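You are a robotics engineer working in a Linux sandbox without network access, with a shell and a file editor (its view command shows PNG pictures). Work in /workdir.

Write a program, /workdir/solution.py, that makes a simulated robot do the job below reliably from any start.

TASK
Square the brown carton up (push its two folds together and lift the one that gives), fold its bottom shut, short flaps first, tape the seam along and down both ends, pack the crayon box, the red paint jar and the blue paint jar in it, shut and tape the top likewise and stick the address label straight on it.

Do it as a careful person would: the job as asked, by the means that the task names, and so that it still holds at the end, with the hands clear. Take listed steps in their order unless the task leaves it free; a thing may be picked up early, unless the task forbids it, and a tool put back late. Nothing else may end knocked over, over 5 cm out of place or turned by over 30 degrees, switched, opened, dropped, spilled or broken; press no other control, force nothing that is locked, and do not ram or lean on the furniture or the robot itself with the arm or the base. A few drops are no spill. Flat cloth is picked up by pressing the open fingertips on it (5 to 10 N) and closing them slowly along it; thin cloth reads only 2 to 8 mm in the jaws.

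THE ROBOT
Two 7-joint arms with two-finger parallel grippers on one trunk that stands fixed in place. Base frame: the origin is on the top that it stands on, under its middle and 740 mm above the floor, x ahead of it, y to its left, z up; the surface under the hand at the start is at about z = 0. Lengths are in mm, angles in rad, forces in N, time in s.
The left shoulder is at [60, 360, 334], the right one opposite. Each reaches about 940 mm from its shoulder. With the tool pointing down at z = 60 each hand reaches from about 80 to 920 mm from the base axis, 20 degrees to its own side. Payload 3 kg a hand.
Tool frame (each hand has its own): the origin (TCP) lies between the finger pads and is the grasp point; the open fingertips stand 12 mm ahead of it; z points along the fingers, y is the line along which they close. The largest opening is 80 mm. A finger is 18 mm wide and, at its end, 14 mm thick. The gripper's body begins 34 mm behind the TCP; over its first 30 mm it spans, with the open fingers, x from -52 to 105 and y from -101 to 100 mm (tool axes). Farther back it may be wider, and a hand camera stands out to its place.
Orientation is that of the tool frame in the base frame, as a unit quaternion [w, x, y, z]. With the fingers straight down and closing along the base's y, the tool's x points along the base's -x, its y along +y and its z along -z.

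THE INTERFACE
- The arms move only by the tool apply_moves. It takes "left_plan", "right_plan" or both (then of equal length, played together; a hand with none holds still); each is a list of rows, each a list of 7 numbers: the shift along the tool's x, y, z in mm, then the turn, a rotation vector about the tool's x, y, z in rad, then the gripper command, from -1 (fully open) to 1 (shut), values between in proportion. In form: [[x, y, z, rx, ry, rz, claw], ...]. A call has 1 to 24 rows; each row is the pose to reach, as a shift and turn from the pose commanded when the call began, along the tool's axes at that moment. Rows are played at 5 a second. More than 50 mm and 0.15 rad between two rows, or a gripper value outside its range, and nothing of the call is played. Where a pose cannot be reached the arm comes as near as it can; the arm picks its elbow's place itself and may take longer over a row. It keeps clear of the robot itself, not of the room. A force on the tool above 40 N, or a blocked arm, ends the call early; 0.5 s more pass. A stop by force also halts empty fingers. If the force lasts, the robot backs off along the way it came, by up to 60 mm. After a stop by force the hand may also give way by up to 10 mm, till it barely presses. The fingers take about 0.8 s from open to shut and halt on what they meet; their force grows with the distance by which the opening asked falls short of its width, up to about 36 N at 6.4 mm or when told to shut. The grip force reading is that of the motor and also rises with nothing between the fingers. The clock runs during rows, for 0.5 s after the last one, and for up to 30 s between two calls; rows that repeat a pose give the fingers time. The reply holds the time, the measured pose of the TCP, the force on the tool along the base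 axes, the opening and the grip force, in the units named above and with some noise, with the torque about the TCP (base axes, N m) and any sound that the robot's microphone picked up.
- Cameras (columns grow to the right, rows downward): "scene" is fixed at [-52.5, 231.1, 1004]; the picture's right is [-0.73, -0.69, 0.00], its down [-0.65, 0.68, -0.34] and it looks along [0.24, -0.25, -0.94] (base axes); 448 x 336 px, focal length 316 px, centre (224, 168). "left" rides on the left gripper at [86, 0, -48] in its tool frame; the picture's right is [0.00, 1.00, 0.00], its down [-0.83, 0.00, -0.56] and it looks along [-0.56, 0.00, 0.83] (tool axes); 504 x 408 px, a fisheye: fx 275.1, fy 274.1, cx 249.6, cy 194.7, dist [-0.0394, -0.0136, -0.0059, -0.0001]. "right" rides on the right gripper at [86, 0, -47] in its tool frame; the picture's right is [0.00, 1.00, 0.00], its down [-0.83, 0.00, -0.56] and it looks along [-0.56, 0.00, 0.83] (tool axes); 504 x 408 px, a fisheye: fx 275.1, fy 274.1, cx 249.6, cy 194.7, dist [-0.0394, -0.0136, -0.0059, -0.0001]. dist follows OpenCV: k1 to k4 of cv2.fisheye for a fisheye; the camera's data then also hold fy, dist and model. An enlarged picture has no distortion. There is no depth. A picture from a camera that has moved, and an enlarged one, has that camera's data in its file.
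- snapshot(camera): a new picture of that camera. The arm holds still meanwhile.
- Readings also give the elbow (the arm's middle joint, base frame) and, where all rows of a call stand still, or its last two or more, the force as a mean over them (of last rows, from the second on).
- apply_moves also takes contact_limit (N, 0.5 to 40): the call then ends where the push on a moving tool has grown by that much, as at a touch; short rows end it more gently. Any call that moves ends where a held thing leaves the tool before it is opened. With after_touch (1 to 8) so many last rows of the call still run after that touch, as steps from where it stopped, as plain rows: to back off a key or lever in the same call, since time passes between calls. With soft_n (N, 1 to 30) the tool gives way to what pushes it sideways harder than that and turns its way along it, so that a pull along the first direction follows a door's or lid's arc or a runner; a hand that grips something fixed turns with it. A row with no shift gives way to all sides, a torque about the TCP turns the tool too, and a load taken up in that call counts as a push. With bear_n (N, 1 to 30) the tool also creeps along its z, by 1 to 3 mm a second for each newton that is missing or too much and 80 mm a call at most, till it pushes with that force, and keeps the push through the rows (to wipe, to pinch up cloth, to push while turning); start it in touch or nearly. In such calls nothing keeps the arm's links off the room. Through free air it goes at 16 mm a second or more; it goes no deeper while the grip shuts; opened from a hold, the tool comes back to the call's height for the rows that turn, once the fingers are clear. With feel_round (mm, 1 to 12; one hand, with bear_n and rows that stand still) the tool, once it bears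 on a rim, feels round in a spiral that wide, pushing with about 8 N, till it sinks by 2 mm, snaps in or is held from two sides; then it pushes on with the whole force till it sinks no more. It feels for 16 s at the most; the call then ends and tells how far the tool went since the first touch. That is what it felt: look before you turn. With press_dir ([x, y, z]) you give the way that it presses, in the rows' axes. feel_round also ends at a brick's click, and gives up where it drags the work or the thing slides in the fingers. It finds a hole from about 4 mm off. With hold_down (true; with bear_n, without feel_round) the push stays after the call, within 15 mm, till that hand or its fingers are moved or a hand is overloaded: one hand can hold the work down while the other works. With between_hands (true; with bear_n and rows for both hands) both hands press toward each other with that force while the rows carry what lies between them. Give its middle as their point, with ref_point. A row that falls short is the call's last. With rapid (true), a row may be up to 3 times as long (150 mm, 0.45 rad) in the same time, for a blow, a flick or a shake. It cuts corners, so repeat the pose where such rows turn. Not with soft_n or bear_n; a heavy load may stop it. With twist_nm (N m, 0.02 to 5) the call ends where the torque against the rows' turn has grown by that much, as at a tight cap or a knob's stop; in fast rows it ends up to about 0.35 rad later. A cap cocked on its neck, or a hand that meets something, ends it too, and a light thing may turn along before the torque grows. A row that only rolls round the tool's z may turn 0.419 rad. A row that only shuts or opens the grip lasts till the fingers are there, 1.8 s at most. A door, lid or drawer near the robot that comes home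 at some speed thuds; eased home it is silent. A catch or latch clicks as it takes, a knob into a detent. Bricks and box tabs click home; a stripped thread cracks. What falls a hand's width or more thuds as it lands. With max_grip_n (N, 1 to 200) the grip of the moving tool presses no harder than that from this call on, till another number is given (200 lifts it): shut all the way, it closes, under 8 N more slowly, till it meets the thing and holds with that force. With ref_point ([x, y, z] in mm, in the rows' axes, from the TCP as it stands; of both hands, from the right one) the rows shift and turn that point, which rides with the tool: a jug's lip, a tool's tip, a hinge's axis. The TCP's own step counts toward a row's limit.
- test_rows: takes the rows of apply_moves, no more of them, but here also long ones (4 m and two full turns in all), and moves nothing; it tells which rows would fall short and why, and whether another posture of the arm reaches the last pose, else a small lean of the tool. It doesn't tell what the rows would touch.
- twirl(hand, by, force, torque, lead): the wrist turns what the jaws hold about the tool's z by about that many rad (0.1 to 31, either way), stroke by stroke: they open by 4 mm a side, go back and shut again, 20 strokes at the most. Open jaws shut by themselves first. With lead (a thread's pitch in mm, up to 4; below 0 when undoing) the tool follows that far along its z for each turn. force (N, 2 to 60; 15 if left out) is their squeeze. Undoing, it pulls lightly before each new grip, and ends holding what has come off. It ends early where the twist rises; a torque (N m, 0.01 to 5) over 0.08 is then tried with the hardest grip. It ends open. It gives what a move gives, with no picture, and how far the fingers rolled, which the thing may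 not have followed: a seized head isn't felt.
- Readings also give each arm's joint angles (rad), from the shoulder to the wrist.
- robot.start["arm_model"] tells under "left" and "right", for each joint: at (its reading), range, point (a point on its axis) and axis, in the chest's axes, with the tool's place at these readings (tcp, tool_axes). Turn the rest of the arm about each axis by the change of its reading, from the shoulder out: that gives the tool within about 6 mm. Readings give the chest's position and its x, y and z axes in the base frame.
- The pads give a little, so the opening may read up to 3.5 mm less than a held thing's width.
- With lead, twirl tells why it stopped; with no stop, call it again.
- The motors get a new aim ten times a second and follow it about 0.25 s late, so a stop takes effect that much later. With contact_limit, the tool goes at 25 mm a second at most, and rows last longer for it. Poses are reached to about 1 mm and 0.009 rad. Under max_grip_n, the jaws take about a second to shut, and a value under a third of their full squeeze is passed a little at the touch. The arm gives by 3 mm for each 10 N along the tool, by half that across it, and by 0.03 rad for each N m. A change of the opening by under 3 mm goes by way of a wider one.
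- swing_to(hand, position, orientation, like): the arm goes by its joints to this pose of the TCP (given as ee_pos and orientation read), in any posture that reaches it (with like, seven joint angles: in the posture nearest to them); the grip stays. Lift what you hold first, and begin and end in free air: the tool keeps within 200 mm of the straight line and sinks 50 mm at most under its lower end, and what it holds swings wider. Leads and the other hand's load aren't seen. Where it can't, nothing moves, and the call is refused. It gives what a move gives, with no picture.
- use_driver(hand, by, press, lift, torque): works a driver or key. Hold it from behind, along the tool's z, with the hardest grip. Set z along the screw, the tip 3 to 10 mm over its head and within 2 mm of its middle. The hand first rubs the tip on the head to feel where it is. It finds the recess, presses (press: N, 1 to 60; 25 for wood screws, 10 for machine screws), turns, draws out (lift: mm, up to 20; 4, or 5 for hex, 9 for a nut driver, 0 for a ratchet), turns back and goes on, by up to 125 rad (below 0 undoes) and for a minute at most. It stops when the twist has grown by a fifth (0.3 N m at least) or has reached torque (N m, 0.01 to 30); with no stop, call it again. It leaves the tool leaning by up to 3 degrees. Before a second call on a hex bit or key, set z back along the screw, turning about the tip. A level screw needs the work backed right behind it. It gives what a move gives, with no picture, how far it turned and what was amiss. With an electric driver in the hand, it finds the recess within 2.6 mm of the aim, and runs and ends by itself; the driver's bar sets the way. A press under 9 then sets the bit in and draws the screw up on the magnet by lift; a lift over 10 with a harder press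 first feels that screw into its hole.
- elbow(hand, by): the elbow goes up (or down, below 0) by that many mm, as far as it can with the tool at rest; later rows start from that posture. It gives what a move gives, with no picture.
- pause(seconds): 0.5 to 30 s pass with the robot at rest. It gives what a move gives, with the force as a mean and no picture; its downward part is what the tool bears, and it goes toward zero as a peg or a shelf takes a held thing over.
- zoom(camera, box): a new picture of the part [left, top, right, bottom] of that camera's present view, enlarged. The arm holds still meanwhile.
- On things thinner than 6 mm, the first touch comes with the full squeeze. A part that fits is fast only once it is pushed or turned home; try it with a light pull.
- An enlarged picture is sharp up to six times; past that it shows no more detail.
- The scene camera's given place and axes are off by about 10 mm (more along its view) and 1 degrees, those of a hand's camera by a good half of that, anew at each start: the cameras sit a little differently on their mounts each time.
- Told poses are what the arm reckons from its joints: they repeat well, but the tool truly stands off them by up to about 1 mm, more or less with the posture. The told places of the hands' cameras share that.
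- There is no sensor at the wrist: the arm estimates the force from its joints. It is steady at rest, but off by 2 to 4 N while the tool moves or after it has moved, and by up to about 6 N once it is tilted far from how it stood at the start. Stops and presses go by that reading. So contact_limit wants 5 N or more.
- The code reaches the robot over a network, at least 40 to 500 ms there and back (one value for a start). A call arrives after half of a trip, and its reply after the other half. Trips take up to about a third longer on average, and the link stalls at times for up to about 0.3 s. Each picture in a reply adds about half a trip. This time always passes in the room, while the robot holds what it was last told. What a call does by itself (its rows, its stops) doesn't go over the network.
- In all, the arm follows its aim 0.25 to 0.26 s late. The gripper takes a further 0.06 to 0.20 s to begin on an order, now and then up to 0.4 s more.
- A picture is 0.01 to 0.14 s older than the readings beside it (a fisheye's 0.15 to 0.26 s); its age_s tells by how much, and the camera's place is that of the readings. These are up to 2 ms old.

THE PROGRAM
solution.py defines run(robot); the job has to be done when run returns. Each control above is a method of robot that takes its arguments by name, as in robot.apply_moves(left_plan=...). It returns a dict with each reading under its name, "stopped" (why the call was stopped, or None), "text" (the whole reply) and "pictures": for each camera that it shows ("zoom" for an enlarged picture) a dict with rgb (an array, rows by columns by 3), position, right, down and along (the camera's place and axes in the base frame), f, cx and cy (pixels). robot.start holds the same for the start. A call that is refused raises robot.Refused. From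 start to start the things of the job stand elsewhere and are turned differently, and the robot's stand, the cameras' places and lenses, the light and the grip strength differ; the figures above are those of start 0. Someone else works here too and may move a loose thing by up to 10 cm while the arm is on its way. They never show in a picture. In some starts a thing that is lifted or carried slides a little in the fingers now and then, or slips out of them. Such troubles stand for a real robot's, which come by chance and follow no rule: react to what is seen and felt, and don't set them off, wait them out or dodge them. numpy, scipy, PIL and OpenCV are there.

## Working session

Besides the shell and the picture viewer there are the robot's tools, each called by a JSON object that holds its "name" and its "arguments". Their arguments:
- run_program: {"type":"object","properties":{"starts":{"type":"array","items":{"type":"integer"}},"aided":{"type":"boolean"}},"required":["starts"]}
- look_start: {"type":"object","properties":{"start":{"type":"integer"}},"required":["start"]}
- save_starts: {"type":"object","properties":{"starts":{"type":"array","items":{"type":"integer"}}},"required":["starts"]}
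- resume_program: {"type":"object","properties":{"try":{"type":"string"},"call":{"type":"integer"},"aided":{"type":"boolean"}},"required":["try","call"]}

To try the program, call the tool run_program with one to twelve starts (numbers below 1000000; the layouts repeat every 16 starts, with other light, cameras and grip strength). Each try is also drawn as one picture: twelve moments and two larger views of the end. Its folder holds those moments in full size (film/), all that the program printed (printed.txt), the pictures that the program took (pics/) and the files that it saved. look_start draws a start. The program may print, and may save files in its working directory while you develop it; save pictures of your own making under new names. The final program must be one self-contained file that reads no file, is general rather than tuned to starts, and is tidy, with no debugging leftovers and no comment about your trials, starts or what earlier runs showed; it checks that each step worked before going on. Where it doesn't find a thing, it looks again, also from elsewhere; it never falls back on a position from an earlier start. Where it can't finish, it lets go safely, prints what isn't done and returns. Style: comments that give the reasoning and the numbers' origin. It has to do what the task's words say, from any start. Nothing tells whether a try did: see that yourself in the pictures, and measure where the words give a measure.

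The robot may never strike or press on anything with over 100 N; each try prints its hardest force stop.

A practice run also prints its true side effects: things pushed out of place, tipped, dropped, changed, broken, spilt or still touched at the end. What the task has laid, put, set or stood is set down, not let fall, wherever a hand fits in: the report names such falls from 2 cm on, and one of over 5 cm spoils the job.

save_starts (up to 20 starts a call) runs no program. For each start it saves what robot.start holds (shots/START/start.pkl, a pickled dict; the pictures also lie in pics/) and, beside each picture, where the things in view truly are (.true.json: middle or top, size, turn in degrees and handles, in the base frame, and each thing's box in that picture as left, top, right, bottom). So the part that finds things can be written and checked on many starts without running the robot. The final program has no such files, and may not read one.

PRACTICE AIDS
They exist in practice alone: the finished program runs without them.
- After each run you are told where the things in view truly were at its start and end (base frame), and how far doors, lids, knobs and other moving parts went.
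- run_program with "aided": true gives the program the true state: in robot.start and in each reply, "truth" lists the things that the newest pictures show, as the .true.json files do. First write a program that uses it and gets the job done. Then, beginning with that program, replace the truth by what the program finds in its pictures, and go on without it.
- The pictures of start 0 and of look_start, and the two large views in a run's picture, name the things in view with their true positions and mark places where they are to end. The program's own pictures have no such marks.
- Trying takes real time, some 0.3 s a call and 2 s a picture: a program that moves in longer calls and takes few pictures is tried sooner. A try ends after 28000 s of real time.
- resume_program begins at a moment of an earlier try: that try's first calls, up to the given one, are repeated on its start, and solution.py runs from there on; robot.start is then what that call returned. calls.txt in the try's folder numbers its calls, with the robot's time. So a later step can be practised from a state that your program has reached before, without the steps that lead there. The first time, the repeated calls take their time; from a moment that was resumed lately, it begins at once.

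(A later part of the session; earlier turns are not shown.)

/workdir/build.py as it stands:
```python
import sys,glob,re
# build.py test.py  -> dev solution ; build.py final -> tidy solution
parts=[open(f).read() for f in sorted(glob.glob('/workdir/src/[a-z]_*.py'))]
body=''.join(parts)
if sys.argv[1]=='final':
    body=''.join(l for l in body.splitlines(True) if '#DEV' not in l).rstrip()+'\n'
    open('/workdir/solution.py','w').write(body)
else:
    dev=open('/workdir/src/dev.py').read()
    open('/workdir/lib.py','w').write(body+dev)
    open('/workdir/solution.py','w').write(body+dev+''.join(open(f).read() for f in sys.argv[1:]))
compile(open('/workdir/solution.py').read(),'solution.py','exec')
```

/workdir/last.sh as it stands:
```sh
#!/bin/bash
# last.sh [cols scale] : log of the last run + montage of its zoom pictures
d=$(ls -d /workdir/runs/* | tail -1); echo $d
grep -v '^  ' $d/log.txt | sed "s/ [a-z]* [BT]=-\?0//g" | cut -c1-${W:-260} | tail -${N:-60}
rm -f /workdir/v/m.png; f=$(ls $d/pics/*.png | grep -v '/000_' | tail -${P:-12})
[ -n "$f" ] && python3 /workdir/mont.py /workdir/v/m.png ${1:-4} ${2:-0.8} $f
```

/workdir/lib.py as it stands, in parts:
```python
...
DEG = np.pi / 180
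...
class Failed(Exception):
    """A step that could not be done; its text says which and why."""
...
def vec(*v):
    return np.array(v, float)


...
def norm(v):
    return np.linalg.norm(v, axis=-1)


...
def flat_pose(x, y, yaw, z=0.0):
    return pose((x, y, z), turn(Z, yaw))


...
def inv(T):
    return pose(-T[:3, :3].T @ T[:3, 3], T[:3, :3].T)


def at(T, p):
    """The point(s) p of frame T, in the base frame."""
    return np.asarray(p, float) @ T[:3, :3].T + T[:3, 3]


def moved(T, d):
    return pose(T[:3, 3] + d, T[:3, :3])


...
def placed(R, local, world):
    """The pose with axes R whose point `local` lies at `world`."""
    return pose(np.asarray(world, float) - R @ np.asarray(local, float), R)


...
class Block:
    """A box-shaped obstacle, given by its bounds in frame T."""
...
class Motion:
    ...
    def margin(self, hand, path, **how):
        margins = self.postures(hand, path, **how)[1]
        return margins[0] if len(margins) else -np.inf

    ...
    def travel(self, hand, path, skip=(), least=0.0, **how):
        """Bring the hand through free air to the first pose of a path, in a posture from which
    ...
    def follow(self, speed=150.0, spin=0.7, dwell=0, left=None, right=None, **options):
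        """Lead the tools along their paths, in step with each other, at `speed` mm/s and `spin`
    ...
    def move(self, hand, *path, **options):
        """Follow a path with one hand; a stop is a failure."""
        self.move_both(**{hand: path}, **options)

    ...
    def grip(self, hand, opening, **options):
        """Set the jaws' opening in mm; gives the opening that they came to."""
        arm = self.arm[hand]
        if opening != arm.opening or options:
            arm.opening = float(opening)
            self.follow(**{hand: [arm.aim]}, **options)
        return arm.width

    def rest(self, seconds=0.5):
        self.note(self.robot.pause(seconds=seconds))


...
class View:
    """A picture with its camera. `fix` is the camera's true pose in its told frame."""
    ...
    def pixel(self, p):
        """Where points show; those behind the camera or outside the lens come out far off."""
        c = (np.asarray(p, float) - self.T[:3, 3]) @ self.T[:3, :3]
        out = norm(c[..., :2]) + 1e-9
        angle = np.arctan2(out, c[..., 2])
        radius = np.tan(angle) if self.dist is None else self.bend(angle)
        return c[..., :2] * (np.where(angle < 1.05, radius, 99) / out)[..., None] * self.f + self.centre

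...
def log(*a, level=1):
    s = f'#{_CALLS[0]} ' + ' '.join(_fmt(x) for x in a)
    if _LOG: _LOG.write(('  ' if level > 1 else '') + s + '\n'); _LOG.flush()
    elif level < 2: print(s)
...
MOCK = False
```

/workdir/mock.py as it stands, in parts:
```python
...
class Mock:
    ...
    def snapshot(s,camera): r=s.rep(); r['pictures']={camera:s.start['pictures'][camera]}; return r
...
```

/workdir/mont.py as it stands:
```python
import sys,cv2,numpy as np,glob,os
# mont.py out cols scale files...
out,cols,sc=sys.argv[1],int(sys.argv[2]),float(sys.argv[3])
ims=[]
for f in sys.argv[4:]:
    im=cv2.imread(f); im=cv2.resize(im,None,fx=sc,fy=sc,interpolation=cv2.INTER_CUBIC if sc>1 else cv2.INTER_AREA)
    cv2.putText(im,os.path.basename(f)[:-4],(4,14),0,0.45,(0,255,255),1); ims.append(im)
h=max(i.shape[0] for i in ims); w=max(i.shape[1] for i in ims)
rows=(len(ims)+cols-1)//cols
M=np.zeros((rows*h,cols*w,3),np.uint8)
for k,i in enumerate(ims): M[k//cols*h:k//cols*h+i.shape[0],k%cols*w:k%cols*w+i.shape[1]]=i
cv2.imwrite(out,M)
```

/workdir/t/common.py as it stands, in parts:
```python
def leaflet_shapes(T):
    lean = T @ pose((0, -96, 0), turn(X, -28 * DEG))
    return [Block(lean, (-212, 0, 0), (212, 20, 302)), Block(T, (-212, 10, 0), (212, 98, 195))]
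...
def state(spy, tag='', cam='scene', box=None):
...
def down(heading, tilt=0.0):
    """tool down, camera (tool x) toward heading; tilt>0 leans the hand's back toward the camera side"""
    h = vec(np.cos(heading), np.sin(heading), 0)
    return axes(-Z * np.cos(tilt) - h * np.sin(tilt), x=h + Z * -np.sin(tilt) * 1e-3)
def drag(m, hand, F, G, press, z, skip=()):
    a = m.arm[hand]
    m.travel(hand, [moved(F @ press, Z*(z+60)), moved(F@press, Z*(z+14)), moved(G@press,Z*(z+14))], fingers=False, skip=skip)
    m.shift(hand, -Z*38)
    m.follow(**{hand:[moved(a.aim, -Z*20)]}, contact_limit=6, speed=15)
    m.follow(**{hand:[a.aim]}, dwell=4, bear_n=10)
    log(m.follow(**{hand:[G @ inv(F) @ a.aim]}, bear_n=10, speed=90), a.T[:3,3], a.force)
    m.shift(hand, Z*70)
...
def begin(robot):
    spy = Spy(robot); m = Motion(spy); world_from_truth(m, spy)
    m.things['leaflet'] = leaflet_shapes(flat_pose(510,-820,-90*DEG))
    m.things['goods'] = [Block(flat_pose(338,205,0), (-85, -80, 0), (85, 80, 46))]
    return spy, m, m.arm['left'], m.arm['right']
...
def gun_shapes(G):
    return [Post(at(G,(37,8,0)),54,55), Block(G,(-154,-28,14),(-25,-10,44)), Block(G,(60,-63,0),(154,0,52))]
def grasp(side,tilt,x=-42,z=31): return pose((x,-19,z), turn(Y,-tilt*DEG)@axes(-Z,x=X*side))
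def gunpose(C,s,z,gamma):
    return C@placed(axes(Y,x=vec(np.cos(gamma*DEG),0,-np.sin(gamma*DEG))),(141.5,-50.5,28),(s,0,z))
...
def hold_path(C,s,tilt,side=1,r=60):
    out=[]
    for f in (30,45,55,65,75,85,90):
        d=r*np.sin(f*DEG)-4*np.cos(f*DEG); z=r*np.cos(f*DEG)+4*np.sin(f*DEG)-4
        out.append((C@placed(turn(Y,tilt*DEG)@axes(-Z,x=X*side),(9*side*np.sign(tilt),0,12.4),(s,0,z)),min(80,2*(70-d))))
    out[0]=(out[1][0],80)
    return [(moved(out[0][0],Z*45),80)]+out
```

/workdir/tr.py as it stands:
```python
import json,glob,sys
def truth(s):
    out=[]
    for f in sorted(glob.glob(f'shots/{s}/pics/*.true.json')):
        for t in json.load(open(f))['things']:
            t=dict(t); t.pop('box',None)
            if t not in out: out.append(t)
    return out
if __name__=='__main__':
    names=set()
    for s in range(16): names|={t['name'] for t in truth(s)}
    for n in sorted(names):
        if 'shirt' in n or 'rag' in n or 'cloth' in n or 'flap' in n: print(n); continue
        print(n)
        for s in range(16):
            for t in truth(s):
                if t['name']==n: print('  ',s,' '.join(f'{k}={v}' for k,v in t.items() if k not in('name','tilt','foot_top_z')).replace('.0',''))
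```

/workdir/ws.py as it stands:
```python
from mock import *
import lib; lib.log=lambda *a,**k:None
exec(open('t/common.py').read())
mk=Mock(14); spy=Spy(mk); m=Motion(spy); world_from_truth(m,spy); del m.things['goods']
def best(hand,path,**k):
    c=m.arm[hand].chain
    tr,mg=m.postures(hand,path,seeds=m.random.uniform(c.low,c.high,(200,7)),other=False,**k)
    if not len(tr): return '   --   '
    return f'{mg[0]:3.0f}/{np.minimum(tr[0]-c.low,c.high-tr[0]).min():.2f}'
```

{"name": "resume_program", "arguments": {"try": "027_start14", "call": 172, "aided": true}}

```text
start 14: the program crashed; ended at 267 s after 31 calls; force stops 0; side effects: none; picture: runs/028_start14/film.png
truly, at the start (base frame, mm): crayon box middle [337.0, 247.0, 17.0], turned -176.0 degrees; brown carton inside top [68.0, -165.0, 74.0], turned -90.0 degrees; paint jar middle [384.0, 161.0, 26.0], turned -179.0 degrees; paint jar middle [294.0, 159.0, 26.0], turned -179.0 degrees; address label middle [22.0, 165.0, 75.0], turned -90.0 degrees; carton leaflet middle [510.0, -165.0, 133.0], turned -90.0 degrees; goods board middle [338.0, 205.0, 3.0], turned -179.0 degrees; purple painting shirt middle [370.0, 541.0, 6.0], its own corners (two of the hem, then the upper outer ends) [[203.0, 310.0, 8.0], [536.0, 310.0, 3.0], [622.0, 655.0, 3.0], [118.0, 655.0, 8.0]], the middle of its top edge [370.0, 744.0, 6.0], 100% lying open; orange painting shirt middle [330.0, 541.0, 2.0], its own corners (two of the hem, then the upper outer ends) [[163.0, 310.0, 2.0], [497.0, 310.0, 2.0], [582.0, 656.0, 2.0], [78.0, 656.0, 3.0]], the middle of its top edge [330.0, 744.0, 2.0], 100% lying open
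truly, at the end (base frame, mm): brown carton middle [400.0, -130.0, 119.0], turned -64.0 degrees; crayon box middle [337.0, 247.0, 17.0], turned -176.0 degrees; brown carton inside top [465.0, -99.0, 161.0], turned -64.0 degrees; paint jar middle [384.0, 161.0, 26.0], turned -179.0 degrees; paint jar middle [294.0, 159.0, 26.0], turned -179.0 degrees; address label middle [22.0, 165.0, 75.0], turned -90.0 degrees; brown carton left wall middle [421.0, -8.0, 119.0], turned to 89.2 degrees (shut 90.0, open 0.0); brown carton left bottom flap middle [436.0, -40.0, 164.0], turned to 88.1 degrees (shut 90.0, open 0.0); brown carton left top flap middle [421.0, -8.0, 39.0], turned to 0.3 degrees (shut 90.0, open 0.0); brown carton front bottom flap middle [423.0, -119.0, 192.0], turned to 46.1 degrees (shut 90.0, open 0.0); brown carton back bottom flap middle [508.0, -80.0, 193.0], turned to 44.7 degrees (shut 90.0, open 0.0); brown carton back wall middle [530.0, -70.0, 119.0], turned to 90.8 degrees (shut 90.0, open 0.0); red tape gun middle [170.0, -515.0, 29.0], turned 10.0 degrees; brown carton front top flap middle [400.0, -130.0, 35.0], turned to 0.9 degrees (shut 90.0, open 0.0); brown carton back top flap middle [530.0, -70.0, 35.0], turned to 0.2 degrees (shut 90.0, open 0.0); goods board middle [338.0, 205.0, 3.0], turned -179.0 degrees
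truly, parts that move: brown carton right bottom flap turns from 90 (shut) to 0 (open) degrees: 87.2 at the start, 87.1 to 89.6 on the way, 87.1 at the end; brown carton left bottom flap turns from 90 (shut) to 0 (open) degrees: 88.2 at the start, 88.1 to 89.6 on the way, 88.1 at the end; brown carton right wall turns from 90 (shut) to 0 (open) degrees: 87.2 at the start, 87.2 to 89.7 on the way, 89.2 at the end; brown carton left wall turns from 90 (shut) to 0 (open) degrees: 87.2 at the start, 87.2 to 89.7 on the way, 89.2 at the end; brown carton back bottom flap turns from 90 (shut) to 0 (open) degrees: 0 at the start, 0 to 87.3 on the way, 44.7 at the end; brown carton front bottom flap turns from 90 (shut) to 0 (open) degrees: 0.1 at the start, 0.1 to 88.7 on the way, 46.1 at the end; brown carton back wall turns from 90 (shut) to 0 (open) degrees: 92.8 at the start, 90.3 to 92.8 on the way, 90.8 at the end; brown carton right top flap turns from 90 (shut) to 0 (open) degrees: 0 at the start, 0 to 0 on the way, 0 at the end
Traceback (most recent call last):
  File "solution.py", line 748, in run
    m.travel('right',[moved(G@g,Z*60),G@g],skip=('gun',))
    ~~~~~~~~^^^^^^^^^^^^^^^^^^^^^^^^^^^^^^^^^^^^^^^^^^^^^
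  File "solution.py", line 420, in travel
    raise Failed(f"the {hand} hand found no way to {np.round(path[0][:3, 3])}")
<run_path>.Failed: the right hand found no way to [ 132. -541.   91.]
```

```bash
cd /workdir && P=6 ./last.sh 3 0.9
```

```text
/workdir/runs/028_start14
#17 refused right [0.13 -0.73 -1.51 2.94 2.15 -0.41 -0.59] it found no way there; nothing moved
#17 travel right [131.9 -541.0 91.0] margins [7.28 0.00 0.00]
#17 refused right [0.13 -0.77 -1.50 2.96 2.09 -0.44 -0.53] it found no way there; nothing moved
#17 travel right [131.9 -541.0 91.0] margins [7.28 0.01]
#19 swing right [164.3 -820.5 245.1] q [-0.76 -0.21 -0.51 2.81 0.43 -0.14 -1.97] off 0.22 None
#21 refused right [-2.06 0.18 0.12 2.93 -2.22 -0.39 -3.03] it found no way there; nothing moved
#21 travel right [131.9 -541.0 91.0] margins [15.2 4.80]
#24 refused right [0.12 -0.82 -1.50 2.98 2.01 -0.49 -0.45] it found no way there; nothing moved
#24 travel right [131.9 -541.0 91.0] margins [15.2 14.7 0.00]
#25 refused right [0.17 -0.59 -1.61 2.87 2.47 -0.33 -0.97] it found no way there; nothing moved
#25 travel right [131.9 -541.0 91.0] margins [12.7 15.2 1.51]
#25 refused right [0.23 -0.47 -1.79 2.82 2.85 -0.30 -1.46] it found no way there; nothing moved
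```

View /workdir/v/m.png

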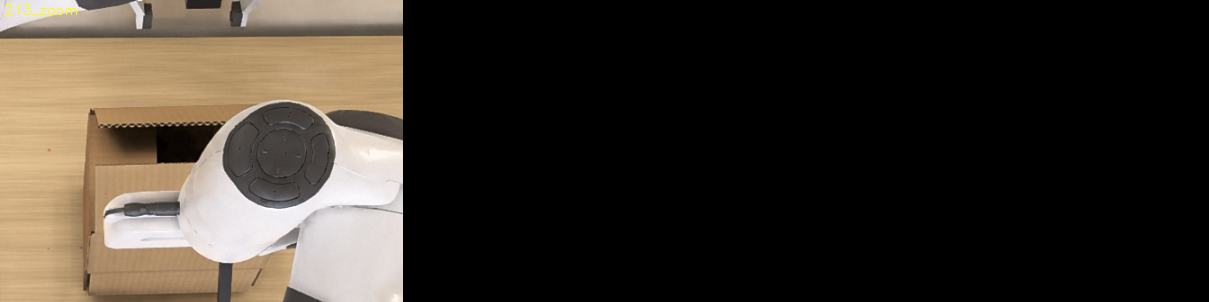

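```bash
cd /workdir; grep -n "" runs/028_start14/log.txt | cut -c1-150 | sed -n 14,26p;  sed -n 184,192p runs/028_start14/calls.txt
cat > t/e14.py <<'EOF'
def run(robot):
    spy,m,L,R=begin(robot)
    B=flat_pose(465,-100,116*DEG)
    m.things['carton']=[Block(B,(-104,-76,0),(104,76,222))]
    G0=flat_pose(170,-515,10*DEG); G=flat_pose(430,-520,10*DEG); g=grasp(1,22)
    m.things['gun']=gun_shapes(G0); m.grip('right',44)
    drag(m,'right',G0,G,placed(down(-45*DEG,35*DEG),(9,0,12.4),(37,8,0)),55,skip=('gun',))
    state(spy,cam='right'); state(spy)
    if not MOCK: t=spy.truth['red tape gun']; log(t); G=flat_pose(*t['centre'][:2],t['yaw']*DEG)
    m.things['gun']=gun_shapes(G)
    m.travel('right',[moved(G@g,Z*60),G@g],skip=('gun',))
    state(spy,cam='right')
    m.move('right',G@g,speed=50); state(spy,cam='right'); f0,m0=R.force,R.moment
    log('width',m.grip('right',0)); state(spy,cam='right')
    m.move('right',moved(G@g,Z*80),speed=50); m.rest(1); log(R.force-f0,R.moment-m0); state(spy,cam='right')
    m.rest(10); state(spy,cam='right'); state(spy)
EOF
python3 build.py t/common.py t/e14.py && python3 mock.py 14 027 | tail -3
```

```text
14:  #11 rows left t 237.2 [451.2 20.5 139.4] err [0.20 3.03 -0.60] 0.00 F [0.50 8.70 -2.10] w 59.9 q [2.27 -1.16 -1.87 2.41 -1.38 0.47 -0.18] None
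15:  #11 rows right t 237.2 [455.3 -215.0 140.6] err [0.30 -3.53 0.60] 0.01 F [-1.60 -10.0 2.20] w 59.4 q [0.30 0.03 -0.08 2.63 1.11 0.67 -2.33] None
16:  #12 rows left t 240.2 [415.3 5.50 139.7] err [-1.32 1.74 -0.30] 0.01 F [-3.90 8.20 -2.70] w 59.9 q [2.33 -1.03 -1.85 2.48 -1.93 0.47 0.81] None
17:  #12 rows right t 240.2 [515.7 -207.4 141.0] err [2.32 -3.64 1.00] 0.01 F [2.10 -8.40 6.40] w 59.6 q [0.20 0.23 -0.04 2.32 0.77 0.93 -2.42] None
18:  #13 rows left t 241.7 [397.7 43.2 140.1] err [-0.32 -0.44 0.10] 0.00 F [0.00 -2.10 -2.40] w 59.9 q [2.19 -1.00 -1.83 2.58 -1.98 0.44 0.81] None
19:  #13 rows right t 241.7 [532.1 -244.1 140.8] err [0.12 -0.46 0.80] 0.00 F [0.30 2.10 1.20] w 59.6 q [0.15 0.27 -0.07 2.27 0.72 0.99 -2.46] None
20:  #14 rows right t 242.8 [531.9 -243.9 140.6] err [-0.08 -0.26 0.60] 0.00 F [0.60 2.00 1.40] w 49.6 q [0.15 0.27 -0.07 2.27 0.72 0.99 -2.46] None
21:  #14 travel right [131.9 -541.0 91.0] margins [9.05 4.02]
22:  #15 swing right [618.1 -279.3 318.4] q [0.10 -0.06 -0.09 2.33 1.33 0.75 -1.96] off 0.14 None
23:  #16 swing right [524.5 -582.1 317.1] q [0.09 -0.28 -0.54 2.54 1.60 0.36 -1.50] off 0.02 None
24:  #17 swing right [295.1 -691.0 206.4] q [0.06 -0.47 -0.98 2.76 1.83 0.02 -0.98] off 0.07 None
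25:#17 refused right [0.13 -0.73 -1.51 2.94 2.15 -0.41 -0.59] it found no way there; nothing moved
26:#17 travel right [131.9 -541.0 91.0] margins [7.28 0.00 0.00]
184 240.2 s apply_moves
185 241.7 s apply_moves
186 242.8 s apply_moves
187 244.7 s swing_to
188 247.1 s swing_to
189 248.9 s swing_to
190 251.3 s swing_to
191 254.1 s swing_to
192 256.4 s swing_to
#1 travel right [204.8 -500.5 130.3] margins [-18.7 -18.7 -18.7]
#1 travel right [204.8 -500.5 130.3] margins [-18.7 -18.7 -18.7]
#1 travel right [204.8 -500.5 130.3] margins [-18.7 -18.7 -18.7]Traceback (most recent call last):
  File "/workdir/mock.py", line 42, in <module>
    g['run'](m); print('mock ok',m.t,'s',m.n,'calls')
    ~~~~~~~~^^^
  File "/workdir/solution.py", line 746, in run
    drag(m,'right',G0,G,placed(down(-45*DEG,35*DEG),(9,0,12.4),(37,8,0)),55,skip=('gun',))
    ~~~~^^^^^^^^^^^^^^^^^^^^^^^^^^^^^^^^^^^^^^^^^^^^^^^^^^^^^^^^^^^^^^^^^^^^^^^^^^^^^^^^^^
  File "/workdir/solution.py", line 666, in drag
    m.travel(hand, [moved(F @ press, Z*(z+60)), moved(F@press, Z*(z+14)), moved(G@press,Z*(z+14))], fingers=False, skip=skip)
    ~~~~~~~~^^^^^^^^^^^^^^^^^^^^^^^^^^^^^^^^^^^^^^^^^^^^^^^^^^^^^^^^^^^^^^^^^^^^^^^^^^^^^^^^^^^^^^^^^^^^^^^^^^^^^^^^^^^^^^^^^
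  File "/workdir/solution.py", line 420, in travel
    raise Failed(f"the {hand} hand found no way to {np.round(path[0][:3, 3])}")
<run_path>.Failed: the right hand found no way to [ 205. -501.  130.]
```

```bash
cd /workdir && python3 - <<'EOF'
from ws import *
m.things['leaflet'] = leaflet_shapes(flat_pose(510,-820,-90*DEG)); del m.things['gun']
G0=flat_pose(170,-515,10*DEG); G=flat_pose(430,-520,10*DEG)
for hd in (-60,-45,-20,0):
  for side,t in ((1,20),(-1,20),(-1,30),(-1,38)):
    p=placed(down((hd+(side<0)*180)*DEG,side*t*DEG),(9*side,0,12.4),(37,8,55))
    print(hd,side,t,best('right',[moved(G0@p,Z*50),G0@p,G@p],extra=gun_shapes(G0),fingers=False),best('right',[moved(G0@p,Z*50),G0@p],fingers=False))
EOF
```

```text
-60 1 20 -31/0.00 -30/0.00
-60 -1 20   6/0.06   6/0.06
-60 -1 30 -25/0.05  18/0.18
-60 -1 38 -48/0.15  24/0.24
-45 1 20 -30/0.00 -32/0.02
-45 -1 20   5/0.05   5/0.05
-45 -1 30 -10/0.05  17/0.17
-45 -1 38 -32/0.15  26/0.26
-20 1 20 -41/0.01   2/0.02
-20 -1 20  -1/0.01   2/0.02
-20 -1 30  -5/0.01  12/0.12
-20 -1 38  -7/0.11  24/0.24
0 1 20    --       --   
0 -1 20    --       --   
0 -1 30   4/0.05   6/0.06
0 -1 38   6/0.06  13/0.13
```

```bash
cd /workdir && sed -i 's/G=flat_pose(430,-520,10\*DEG)/G=flat_pose(410,-480,10*DEG)/; s/placed(down(-45\*DEG,35\*DEG),(9,0,12.4),(37,8,0))/placed(down(158*DEG,-38*DEG),(-9,0,12.4),(37,8,-12))/' t/e14.py && sed -i 's/(37,8,-12)),55/(37,8,-12)),57/' t/e14.py && python3 build.py t/common.py t/e14.py && python3 mock.py 14 027 | tail -13
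```

```text
#6 rows right t 8.00 [205.6 -500.8 62.3] err [-0.02 0.01 -0.00] 0.00 F [0.00 0.00 0.00] w 44.0 q [0.81 -1.21 -1.78 2.78 -1.26 1.71 0.59] touch
#8 None [445.6 -465.8 62.3] [0.00 0.00 0.00]
#10 STATE  
#11 STATE  
#15 STATE  
#17 STATE  
#18 width 0.00
#19 STATE  
#21 [0.00 0.00 0.00] [0.00 0.00 0.00]
#22 STATE  
#24 STATE  
#25 STATE  
mock ok 33.9 s 26 calls
```

{"name": "resume_program", "arguments": {"try": "028_start14", "call": 186, "aided": true}}

```text
start 14: the program ran to its end; ended at 297 s after 32 calls; force stops 1, the hardest at 46 N; side effects: parcel gun is still touched; picture: runs/029_start14/film.png
truly, at the start (base frame, mm): crayon box middle [337.0, 247.0, 17.0], turned -176.0 degrees; brown carton inside top [68.0, -165.0, 74.0], turned -90.0 degrees; paint jar middle [384.0, 161.0, 26.0], turned -179.0 degrees; paint jar middle [294.0, 159.0, 26.0], turned -179.0 degrees; address label middle [22.0, 165.0, 75.0], turned -90.0 degrees; carton leaflet middle [510.0, -165.0, 133.0], turned -90.0 degrees; goods board middle [338.0, 205.0, 3.0], turned -179.0 degrees; purple painting shirt middle [370.0, 541.0, 6.0], its own corners (two of the hem, then the upper outer ends) [[203.0, 310.0, 8.0], [536.0, 310.0, 3.0], [622.0, 655.0, 3.0], [118.0, 655.0, 8.0]], the middle of its top edge [370.0, 744.0, 6.0], 100% lying open; orange painting shirt middle [330.0, 541.0, 2.0], its own corners (two of the hem, then the upper outer ends) [[163.0, 310.0, 2.0], [497.0, 310.0, 2.0], [582.0, 656.0, 2.0], [78.0, 656.0, 3.0]], the middle of its top edge [330.0, 744.0, 2.0], 100% lying open
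truly, at the end (base frame, mm): brown carton middle [400.0, -130.0, 119.0], turned -64.0 degrees; crayon box middle [337.0, 247.0, 17.0], turned -176.0 degrees; brown carton inside top [465.0, -99.0, 161.0], turned -64.0 degrees; paint jar middle [384.0, 161.0, 26.0], turned -179.0 degrees; paint jar middle [294.0, 159.0, 26.0], turned -179.0 degrees; address label middle [22.0, 165.0, 75.0], turned -90.0 degrees; brown carton left wall middle [421.0, -8.0, 119.0], turned to 89.2 degrees (shut 90.0, open 0.0); red tape gun middle [220.0, -508.0, 108.0], turned 10.0 degrees; brown carton left bottom flap middle [436.0, -40.0, 164.0], turned to 88.1 degrees (shut 90.0, open 0.0); brown carton left top flap middle [421.0, -8.0, 39.0], turned to 0.3 degrees (shut 90.0, open 0.0); brown carton front bottom flap middle [423.0, -119.0, 192.0], turned to 46.1 degrees (shut 90.0, open 0.0); brown carton back bottom flap middle [508.0, -80.0, 193.0], turned to 44.7 degrees (shut 90.0, open 0.0); brown carton back wall middle [530.0, -70.0, 119.0], turned to 90.8 degrees (shut 90.0, open 0.0); brown carton front top flap middle [400.0, -130.0, 35.0], turned to 0.9 degrees (shut 90.0, open 0.0); brown carton back top flap middle [530.0, -70.0, 35.0], turned to 0.2 degrees (shut 90.0, open 0.0); goods board middle [338.0, 205.0, 3.0], turned -179.0 degrees
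truly, parts that move: brown carton front bottom flap turns from 90 (shut) to 0 (open) degrees: 46.1 at the start, 46.1 to 46.1 on the way, 46.1 at the end; brown carton back bottom flap turns from 90 (shut) to 0 (open) degrees: 44.7 at the start, 44.7 to 44.7 on the way, 44.7 at the end; brown carton back wall turns from 90 (shut) to 0 (open) degrees: 92.1 at the start, 90.3 to 92.1 on the way, 90.8 at the end; brown carton left bottom flap turns from 90 (shut) to 0 (open) degrees: 88.3 at the start, 88.1 to 88.3 on the way, 88.1 at the end; brown carton left wall turns from 90 (shut) to 0 (open) degrees: 87.9 at the start, 87.9 to 89.7 on the way, 89.2 at the end; brown carton front top flap turns from 90 (shut) to 0 (open) degrees: 1.1 at the start, 0.9 to 1.1 on the way, 0.9 at the end; brown carton back top flap turns from 90 (shut) to 0 (open) degrees: 0 at the start, 0 to 0.2 on the way, 0.2 at the end; brown carton right top flap turns from 90 (shut) to 0 (open) degrees: 0 at the start, 0 to 0 on the way, 0 at the end
```

```bash
cd /workdir && P=6 ./last.sh 3 0.9
```

```text
/workdir/runs/029_start14
#8 rows right t 256.4 [205.7 -500.6 69.1] err [0.12 0.21 6.79] 0.00 F [-0.50 1.50 4.20] w 43.7 q [-2.35 1.29 1.38 2.79 -1.27 1.79 0.60] stopped in row 7 (right hand): touch
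#10 rows right t 259.6 [246.4 -492.9 69.0] err [-199.2 -27.3 0.00] 0.01 F [-1.50 0.70 2.30] w 43.7 q [-2.17 1.30 1.37 2.69 -1.21 1.77 0.67] stopped in row 4 (right hand): the force on the tool passed its limit at 46 N (the readings are from after the stop)
#10 stopped in row 4 (right hand): the force on the tool passed its limit at 46 N (the readings are from after the stop) [246.4 -492.9 69.0] [-1.50 0.70 2.30]
#12 STATE  back B=45 back wall=91 brown carton [400.0, -130.0, 119.0] yaw -64.0 tilt 90; front B=46 front T=1 left B=88 left wall=89
#13 STATE  back B=45 back wall=91 brown carton [400.0, -130.0, 119.0] yaw -64.0 tilt 90; front B=46 front T=1 left B=88 left wall=89
#13 {'name': 'red tape gun', 'centre': [220.0, -506.0, 29.0], 'size': [307.0, 125.0, 58.0], 'yaw': 10.0, 'tilt': 0, 'foot_top_z': [0.0, 58.0], 'handles': [[131.0, -539.0, 29.0]], 'call': 13}
#22 STATE  back B=45 back wall=91 brown carton [400.0, -130.0, 119.0] yaw -64.0 tilt 90; front B=46 front T=1 left B=88 left wall=89
#24 STATE  back B=45 back wall=91 brown carton [400.0, -130.0, 119.0] yaw -64.0 tilt 90; front B=46 front T=1 left B=88 left wall=89
#25 width 21.8
#26 STATE  back B=45 back wall=91 brown carton [400.0, -130.0, 119.0] yaw -64.0 tilt 90; front B=46 front T=1 left B=88 left wall=89
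#28 [1.10 2.00 -3.90] [-0.33 0.49 -0.13]
#29 STATE  back B=45 back wall=91 brown carton [400.0, -130.0, 119.0] yaw -64.0 tilt 90; front B=46 front T=1 left B=88 left wall=89 red tape gun [220.0, -508.0, 108.0] yaw 10.0 tilt 0;
#31 STATE  back B=45 back wall=91 brown carton [400.0, -130.0, 119.0] yaw -64.0 tilt 90; front B=46 front T=1 left B=88 left wall=89 red tape gun [220.0, -508.0, 108.0] yaw 10.0 tilt 0;
#32 STATE  back B=45 back wall=91 brown carton [400.0, -130.0, 119.0] yaw -64.0 tilt 90; front B=46 front T=1 left B=88 left wall=89 red tape gun [220.0, -508.0, 108.0] yaw 10.0 tilt 0;
```

View /workdir/v/m.png

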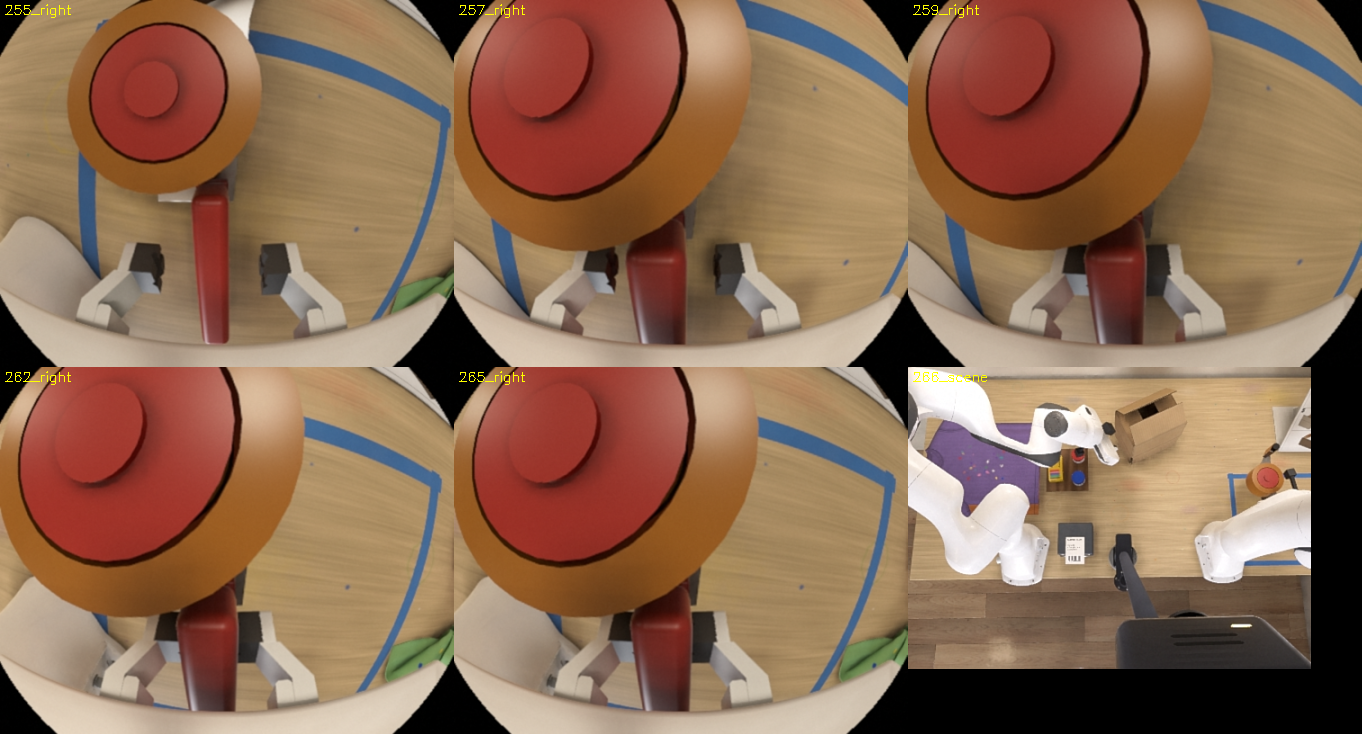

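```bash
cd /workdir
cat >> t/common.py <<'EOF'
def gun_load(g):
    b=[(x,-19,29,18) for x in (-140,-110,-80)]+[(37+30*np.cos(a),8+30*np.sin(a),28,34) for a in np.arange(6)*np.pi/3]+[(105,-30,28,28),(137,-45,15,19),(137,-45,40,19)]
    b=np.array(b,float); b[:,:3]=at(inv(g),b[:,:3]); return b
def zoom_at(spy,p,half,cam='scene',tag=''):
    v=View(spy.start['pictures'][cam] if MOCK else spy.snapshot(camera=cam)['pictures'][cam]) if cam!='scene' or 'V' not in spy.__dict__ else spy.V
    if cam=='scene': spy.V=v
    u=v.pixel(vec(*p)); r=half/norm(vec(*p)-v.T[:3,3])*v.f[0]; h,w=v.rgb.shape[:2]
    u=np.clip(u,r,(w-r,h-r))
    return state(spy,tag,cam,box=[int(u[0]-r),int(u[1]-r),int(u[0]+r),int(u[1]+r)])
EOF
cat > t/e15.py <<'EOF'
def run(robot):
    spy,m,L,R=begin(robot); del m.things['gun']
    C=flat_pose(465,-100,116*DEG,171); g=grasp(1,22); R.load=gun_load(g); R.opening=0
    m.things['carton']=[Block(C,(-104,-76,-171),(104,76,51))]
    hp=max((hold_path(C,60,15,s) for s in (1,-1)),key=lambda p:m.margin('left',[x[0] for x in p],skip=('carton',)))
    m.grip('left',80); m.travel('left',[x[0] for x in hp],skip=('carton',)); f0=L.force
    log(m.follow(left=hp,speed=30),L.force-f0); zoom_at(spy,C[:3,3],160)
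    log(m.follow(left=[moved(L.aim,-Z*3)],speed=30),L.force-f0); zoom_at(spy,C[:3,3],160)
    m.things['carton']=[Block(C,(-104,-76,-171),(104,76,0))]
    P=lambda *a:gunpose(C,*a)@g
    m.travel('right',[P(*a) for a in ((-160,-45,50),(-116,-45,50),(-116,12,60),(-70,12,85),(116,12,100),(116,0,145),(116,-60,150),(125,-60,110))],skip=('carton',),other=False)
    m.move('right',P(-124,-45,50)); f0=R.force; zoom_at(spy,at(C,(-104,0,-30)),100)
    for s in (-118,-115,-112):
        log(s,m.follow(right=[P(s,-45,50)],speed=20),(R.force-f0)@C[:3,:3]); zoom_at(spy,at(C,(-104,0,-30)),100)
EOF
python3 build.py t/common.py t/e15.py && python3 mock.py 14 028 029 | tail -13
```

```text
#4 None [0.00 0.00 0.00]
#5 STATE  
#6 None [0.00 0.00 0.00]
#7 STATE  
#19 STATE  
#20 -118 None [0.00 0.00 0.00]
#21 STATE  
#22 -115 None [0.00 0.00 0.00]
#23 STATE  
#24 -112 None [0.00 0.00 0.00]
#25 STATE  
mock ok 27.699999999999996 s 26 calls
```

```bash
cd /workdir && sed -i "s/    m.move('right',P(-124,-45,50)); f0/    log('clear',m.clearance('right',R.q,('carton',)),R.q,L.q); m.move('right',P(-124,-45,50)); f0/" t/e15.py; python3 build.py t/common.py t/e15.py && python3 mock.py 14 028 029 | grep clear
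```

```text
#17 clear [61.6] [-1.62 1.24 1.19 2.33 -1.87 -0.21 1.00] [0.93 0.18 -0.10 2.35 0.25 0.37 -0.51]
```

{"name": "resume_program", "arguments": {"try": "029_start14", "call": 218, "aided": true}}

```text
start 14: the program ran to its end; ended at 336 s after 27 calls; force stops 1, the hardest at 46 N; side effects: parcel back bottom is still touched; parcel front bottom is still touched; parcel gun is still touched; picture: runs/030_start14/film.png
truly, at the start (base frame, mm): crayon box middle [337.0, 247.0, 17.0], turned -176.0 degrees; brown carton inside top [68.0, -165.0, 74.0], turned -90.0 degrees; paint jar middle [384.0, 161.0, 26.0], turned -179.0 degrees; paint jar middle [294.0, 159.0, 26.0], turned -179.0 degrees; address label middle [22.0, 165.0, 75.0], turned -90.0 degrees; carton leaflet middle [510.0, -165.0, 133.0], turned -90.0 degrees; goods board middle [338.0, 205.0, 3.0], turned -179.0 degrees; purple painting shirt middle [370.0, 541.0, 6.0], its own corners (two of the hem, then the upper outer ends) [[203.0, 310.0, 8.0], [536.0, 310.0, 3.0], [622.0, 655.0, 3.0], [118.0, 655.0, 8.0]], the middle of its top edge [370.0, 744.0, 6.0], 100% lying open; orange painting shirt middle [330.0, 541.0, 2.0], its own corners (two of the hem, then the upper outer ends) [[163.0, 310.0, 2.0], [497.0, 310.0, 2.0], [582.0, 656.0, 2.0], [78.0, 656.0, 3.0]], the middle of its top edge [330.0, 744.0, 2.0], 100% lying open
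truly, at the end (base frame, mm): brown carton middle [398.0, -131.0, 119.0], turned -64.0 degrees; crayon box middle [337.0, 247.0, 17.0], turned -176.0 degrees; brown carton inside top [462.0, -99.0, 161.0], turned -64.0 degrees; paint jar middle [384.0, 161.0, 26.0], turned -179.0 degrees; paint jar middle [294.0, 159.0, 26.0], turned -179.0 degrees; address label middle [22.0, 165.0, 75.0], turned -90.0 degrees; brown carton left bottom flap middle [433.0, -41.0, 163.0], turned to 89.6 degrees (shut 90.0, open 0.0); brown carton back bottom flap middle [496.0, -85.0, 168.0], turned to 88.0 degrees (shut 90.0, open 0.0); brown carton front bottom flap middle [430.0, -115.0, 168.0], turned to 88.2 degrees (shut 90.0, open 0.0); red tape gun middle [571.0, -319.0, 204.0], turned 116.0 degrees; brown carton left wall middle [418.0, -8.0, 119.0], turned to 88.9 degrees (shut 90.0, open 0.0); brown carton back wall middle [528.0, -69.0, 119.0], turned to 91.1 degrees (shut 90.0, open 0.0); brown carton right bottom flap middle [493.0, -159.0, 164.0], turned to 89.6 degrees (shut 90.0, open 0.0); brown carton left top flap middle [418.0, -9.0, 39.0], turned to 0.2 degrees (shut 90.0, open 0.0); brown carton right wall middle [508.0, -191.0, 119.0], turned to 88.9 degrees (shut 90.0, open 0.0); brown carton back top flap middle [528.0, -69.0, 35.0], turned to 0.5 degrees (shut 90.0, open 0.0)
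truly, parts that move: brown carton left wall turns from 90 (shut) to 0 (open) degrees: 89.2 at the start, 88.9 to 89.2 on the way, 88.9 at the end; brown carton right wall turns from 90 (shut) to 0 (open) degrees: 89.2 at the start, 88.9 to 89.2 on the way, 88.9 at the end; brown carton left bottom flap turns from 90 (shut) to 0 (open) degrees: 88.1 at the start, 88.1 to 89.6 on the way, 89.6 at the end; brown carton right bottom flap turns from 90 (shut) to 0 (open) degrees: 87.1 at the start, 87.1 to 89.6 on the way, 89.6 at the end; brown carton left top flap turns from 90 (shut) to 0 (open) degrees: 0.3 at the start, 0.2 to 0.3 on the way, 0.2 at the end; brown carton right top flap turns from 90 (shut) to 0 (open) degrees: 0 at the start, 0 to 0 on the way, 0 at the end; brown carton front bottom flap turns from 90 (shut) to 0 (open) degrees: 46.1 at the start, 46.1 to 88.2 on the way, 88.2 at the end; brown carton back bottom flap turns from 90 (shut) to 0 (open) degrees: 44.7 at the start, 44.7 to 88 on the way, 88 at the end
```

```bash
cd /workdir && P=6 ./last.sh 3 0.9
```

```text
/workdir/runs/030_start14
#5 None [-0.20 -0.60 7.30]
#7 STATE  back B=85 back T=1 back wall=91 brown carton [398.0, -131.0, 119.0] yaw -64.0 tilt 90; front B=85 front T=1 left B=89 left wall=89 red tape gun [220.0, -508.0, 108.0] yaw 10.0 tilt 0; right B=89 right wall=89
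#8 None [0.70 0.70 7.70]
#9 STATE  back B=88 back T=1 back wall=91 brown carton [398.0, -131.0, 119.0] yaw -64.0 tilt 90; front B=88 left B=90 left wall=89 red tape gun [220.0, -508.0, 108.0] yaw 10.0 tilt 0; right B=90 right wall=89
#19 clear [67.7] [-1.62 1.24 1.19 2.35 -1.80 -0.21 0.93] [0.96 0.18 -0.13 2.35 0.27 0.37 -0.53]
#21 STATE  back B=88 back wall=91 brown carton [398.0, -131.0, 119.0] yaw -64.0 tilt 90; front B=88 left B=90 left wall=89 red tape gun [576.0, -328.0, 203.0] yaw 116.0 tilt 90; right B=90 right wall=89
#22 -118 None [0.71 0.32 -0.20]
#23 STATE  back B=88 back wall=91 brown carton [398.0, -131.0, 119.0] yaw -64.0 tilt 90; front B=88 left B=90 left wall=89 red tape gun [573.0, -322.0, 204.0] yaw 116.0 tilt 90; right B=90 right wall=89
#24 -115 None [0.22 0.45 0.20]
#25 STATE  back B=88 back wall=91 brown carton [398.0, -131.0, 119.0] yaw -64.0 tilt 90; front B=88 left B=90 left wall=89 red tape gun [571.0, -320.0, 204.0] yaw 116.0 tilt 90; right B=90 right wall=89
#26 -112 None [-0.50 0.80 0.70]
#27 STATE  back B=88 back wall=91 brown carton [398.0, -131.0, 119.0] yaw -64.0 tilt 90; front B=88 left B=90 left wall=89 red tape gun [571.0, -319.0, 204.0] yaw 116.0 tilt 90; right B=90 right wall=89
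```

View /workdir/v/m.png

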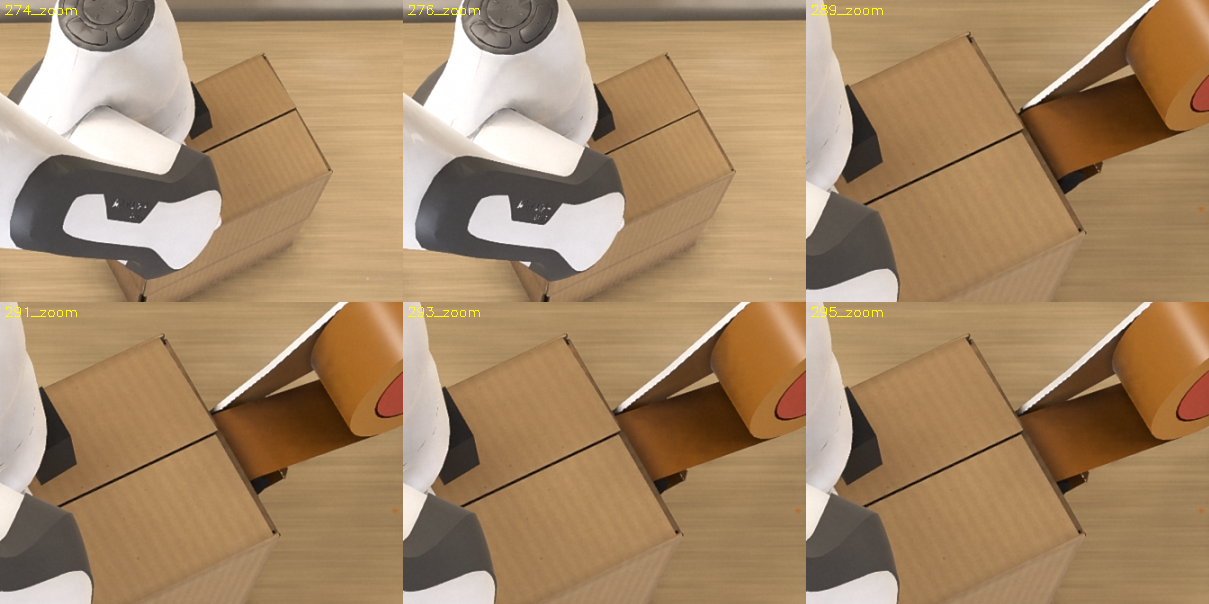

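```bash
cd /workdir
cat >> t/common.py <<'EOF'
def tape_rig(robot):
    spy,m,L,R=begin(robot); del m.things['gun']
    C=flat_pose(463,-100,116*DEG,171); g=grasp(1,22); R.load=gun_load(g); R.opening=0
    m.things['carton']=[Block(C,(-104,-76,-171),(104,76,0))]
    def go(*ps,speed=30,look=True):
        st=m.follow(right=[gunpose(C,*a)@g for a in ps],speed=speed)
        G=inv(C)@R.T@inv(g)
        log(ps[-1],st,'roller',at(G,(141.5,-50.5,28)),'gam',np.arctan2(-G[2,0],G[0,0])/DEG,'F',R.force@C[:3,:3],'M',R.moment@C[:3,:3],'w',R.width,'LF',L.force@C[:3,:3])
        if look:
            zoom_at(spy,at(C,(ps[-1][0],0,ps[-1][1])),100)
            if not MOCK: log('   gun off',(vec(*spy.truth['red tape gun']['centre'])-at(R.T@inv(g),(0,0,29)))@C[:3,:3])
        if st: raise Failed(st)
    return spy,m,L,R,C,g,go
EOF
cat > t/e16.py <<'EOF'
def run(robot):
    spy,m,L,R,C,g,go=tape_rig(robot)
    m.follow(left=[moved(L.aim,-Z*6)],speed=30)
    go((-108,-45,50)); go((-108,-25,50)); go((-108,-5,50)); go((-110,5,50),(-106,11,55)); go((-90,10,70)); go((-70,10,85))
    log([ (k,v) for k,v in spy.truth.items() if 'tape' in k])
EOF
python3 build.py t/common.py t/e16.py && python3 mock.py 14 030 | tail -1
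```

```text
mock ok 11.500000000000002 s 14 calls
```

{"name": "resume_program", "arguments": {"try": "030_start14", "call": 245, "aided": true}}

```text
start 14: the program ran to its end; ended at 350 s after 14 calls; force stops 0; side effects: parcel back bottom is still touched; parcel front bottom is still touched; parcel gun is still touched; picture: runs/031_start14/film.png
truly, at the start (base frame, mm): crayon box middle [337.0, 247.0, 17.0], turned -176.0 degrees; brown carton inside top [68.0, -165.0, 74.0], turned -90.0 degrees; paint jar middle [384.0, 161.0, 26.0], turned -179.0 degrees; paint jar middle [294.0, 159.0, 26.0], turned -179.0 degrees; address label middle [22.0, 165.0, 75.0], turned -90.0 degrees; carton leaflet middle [510.0, -165.0, 133.0], turned -90.0 degrees; goods board middle [338.0, 205.0, 3.0], turned -179.0 degrees; purple painting shirt middle [370.0, 541.0, 6.0], its own corners (two of the hem, then the upper outer ends) [[203.0, 310.0, 8.0], [536.0, 310.0, 3.0], [622.0, 655.0, 3.0], [118.0, 655.0, 8.0]], the middle of its top edge [370.0, 744.0, 6.0], 100% lying open; orange painting shirt middle [330.0, 541.0, 2.0], its own corners (two of the hem, then the upper outer ends) [[163.0, 310.0, 2.0], [497.0, 310.0, 2.0], [582.0, 656.0, 2.0], [78.0, 656.0, 3.0]], the middle of its top edge [330.0, 744.0, 2.0], 100% lying open
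truly, at the end (base frame, mm): brown carton middle [398.0, -130.0, 119.0], turned -64.0 degrees; crayon box middle [337.0, 247.0, 17.0], turned -176.0 degrees; brown carton inside top [463.0, -98.0, 161.0], turned -64.0 degrees; paint jar middle [384.0, 161.0, 26.0], turned -179.0 degrees; paint jar middle [294.0, 159.0, 26.0], turned -179.0 degrees; address label middle [22.0, 165.0, 75.0], turned -90.0 degrees; brown carton left bottom flap middle [433.0, -40.0, 163.0], turned to 90.0 degrees (shut 90.0, open 0.0); brown carton back bottom flap middle [496.0, -84.0, 167.0], turned to 90.3 degrees (shut 90.0, open 0.0); brown carton front bottom flap middle [430.0, -114.0, 167.0], turned to 90.3 degrees (shut 90.0, open 0.0); red tape gun middle [520.0, -218.0, 320.0], turned 110.0 degrees; brown carton left wall middle [418.0, -8.0, 119.0], turned to 88.9 degrees (shut 90.0, open 0.0); brown carton back wall middle [528.0, -69.0, 119.0], turned to 91.1 degrees (shut 90.0, open 0.0); brown carton right bottom flap middle [493.0, -158.0, 163.0], turned to 90.0 degrees (shut 90.0, open 0.0); brown carton left top flap middle [418.0, -8.0, 39.0], turned to 0.2 degrees (shut 90.0, open 0.0); brown carton right wall middle [508.0, -191.0, 119.0], turned to 88.9 degrees (shut 90.0, open 0.0); brown carton back top flap middle [528.0, -69.0, 35.0], turned to 0.8 degrees (shut 90.0, open 0.0)
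truly, parts that move: brown carton left wall turns from 90 (shut) to 0 (open) degrees: 89.2 at the start, 88.9 to 89.2 on the way, 88.9 at the end; brown carton left bottom flap turns from 90 (shut) to 0 (open) degrees: 88.1 at the start, 88.1 to 90 on the way, 90 at the end; brown carton left top flap turns from 90 (shut) to 0 (open) degrees: 0.3 at the start, 0.2 to 0.3 on the way, 0.2 at the end; brown carton front bottom flap turns from 90 (shut) to 0 (open) degrees: 46.1 at the start, 46.1 to 90.3 on the way, 90.3 at the end; brown carton back bottom flap turns from 90 (shut) to 0 (open) degrees: 44.7 at the start, 44.7 to 90.3 on the way, 90.3 at the end; brown carton back wall turns from 90 (shut) to 0 (open) degrees: 90.8 at the start, 90.8 to 91.1 on the way, 91.1 at the end; brown carton front top flap turns from 90 (shut) to 0 (open) degrees: 0.9 at the start, 0.9 to 1.2 on the way, 1.1 at the end; brown carton back top flap turns from 90 (shut) to 0 (open) degrees: 0.2 at the start, 0.2 to 0.9 on the way, 0.8 at the end
```

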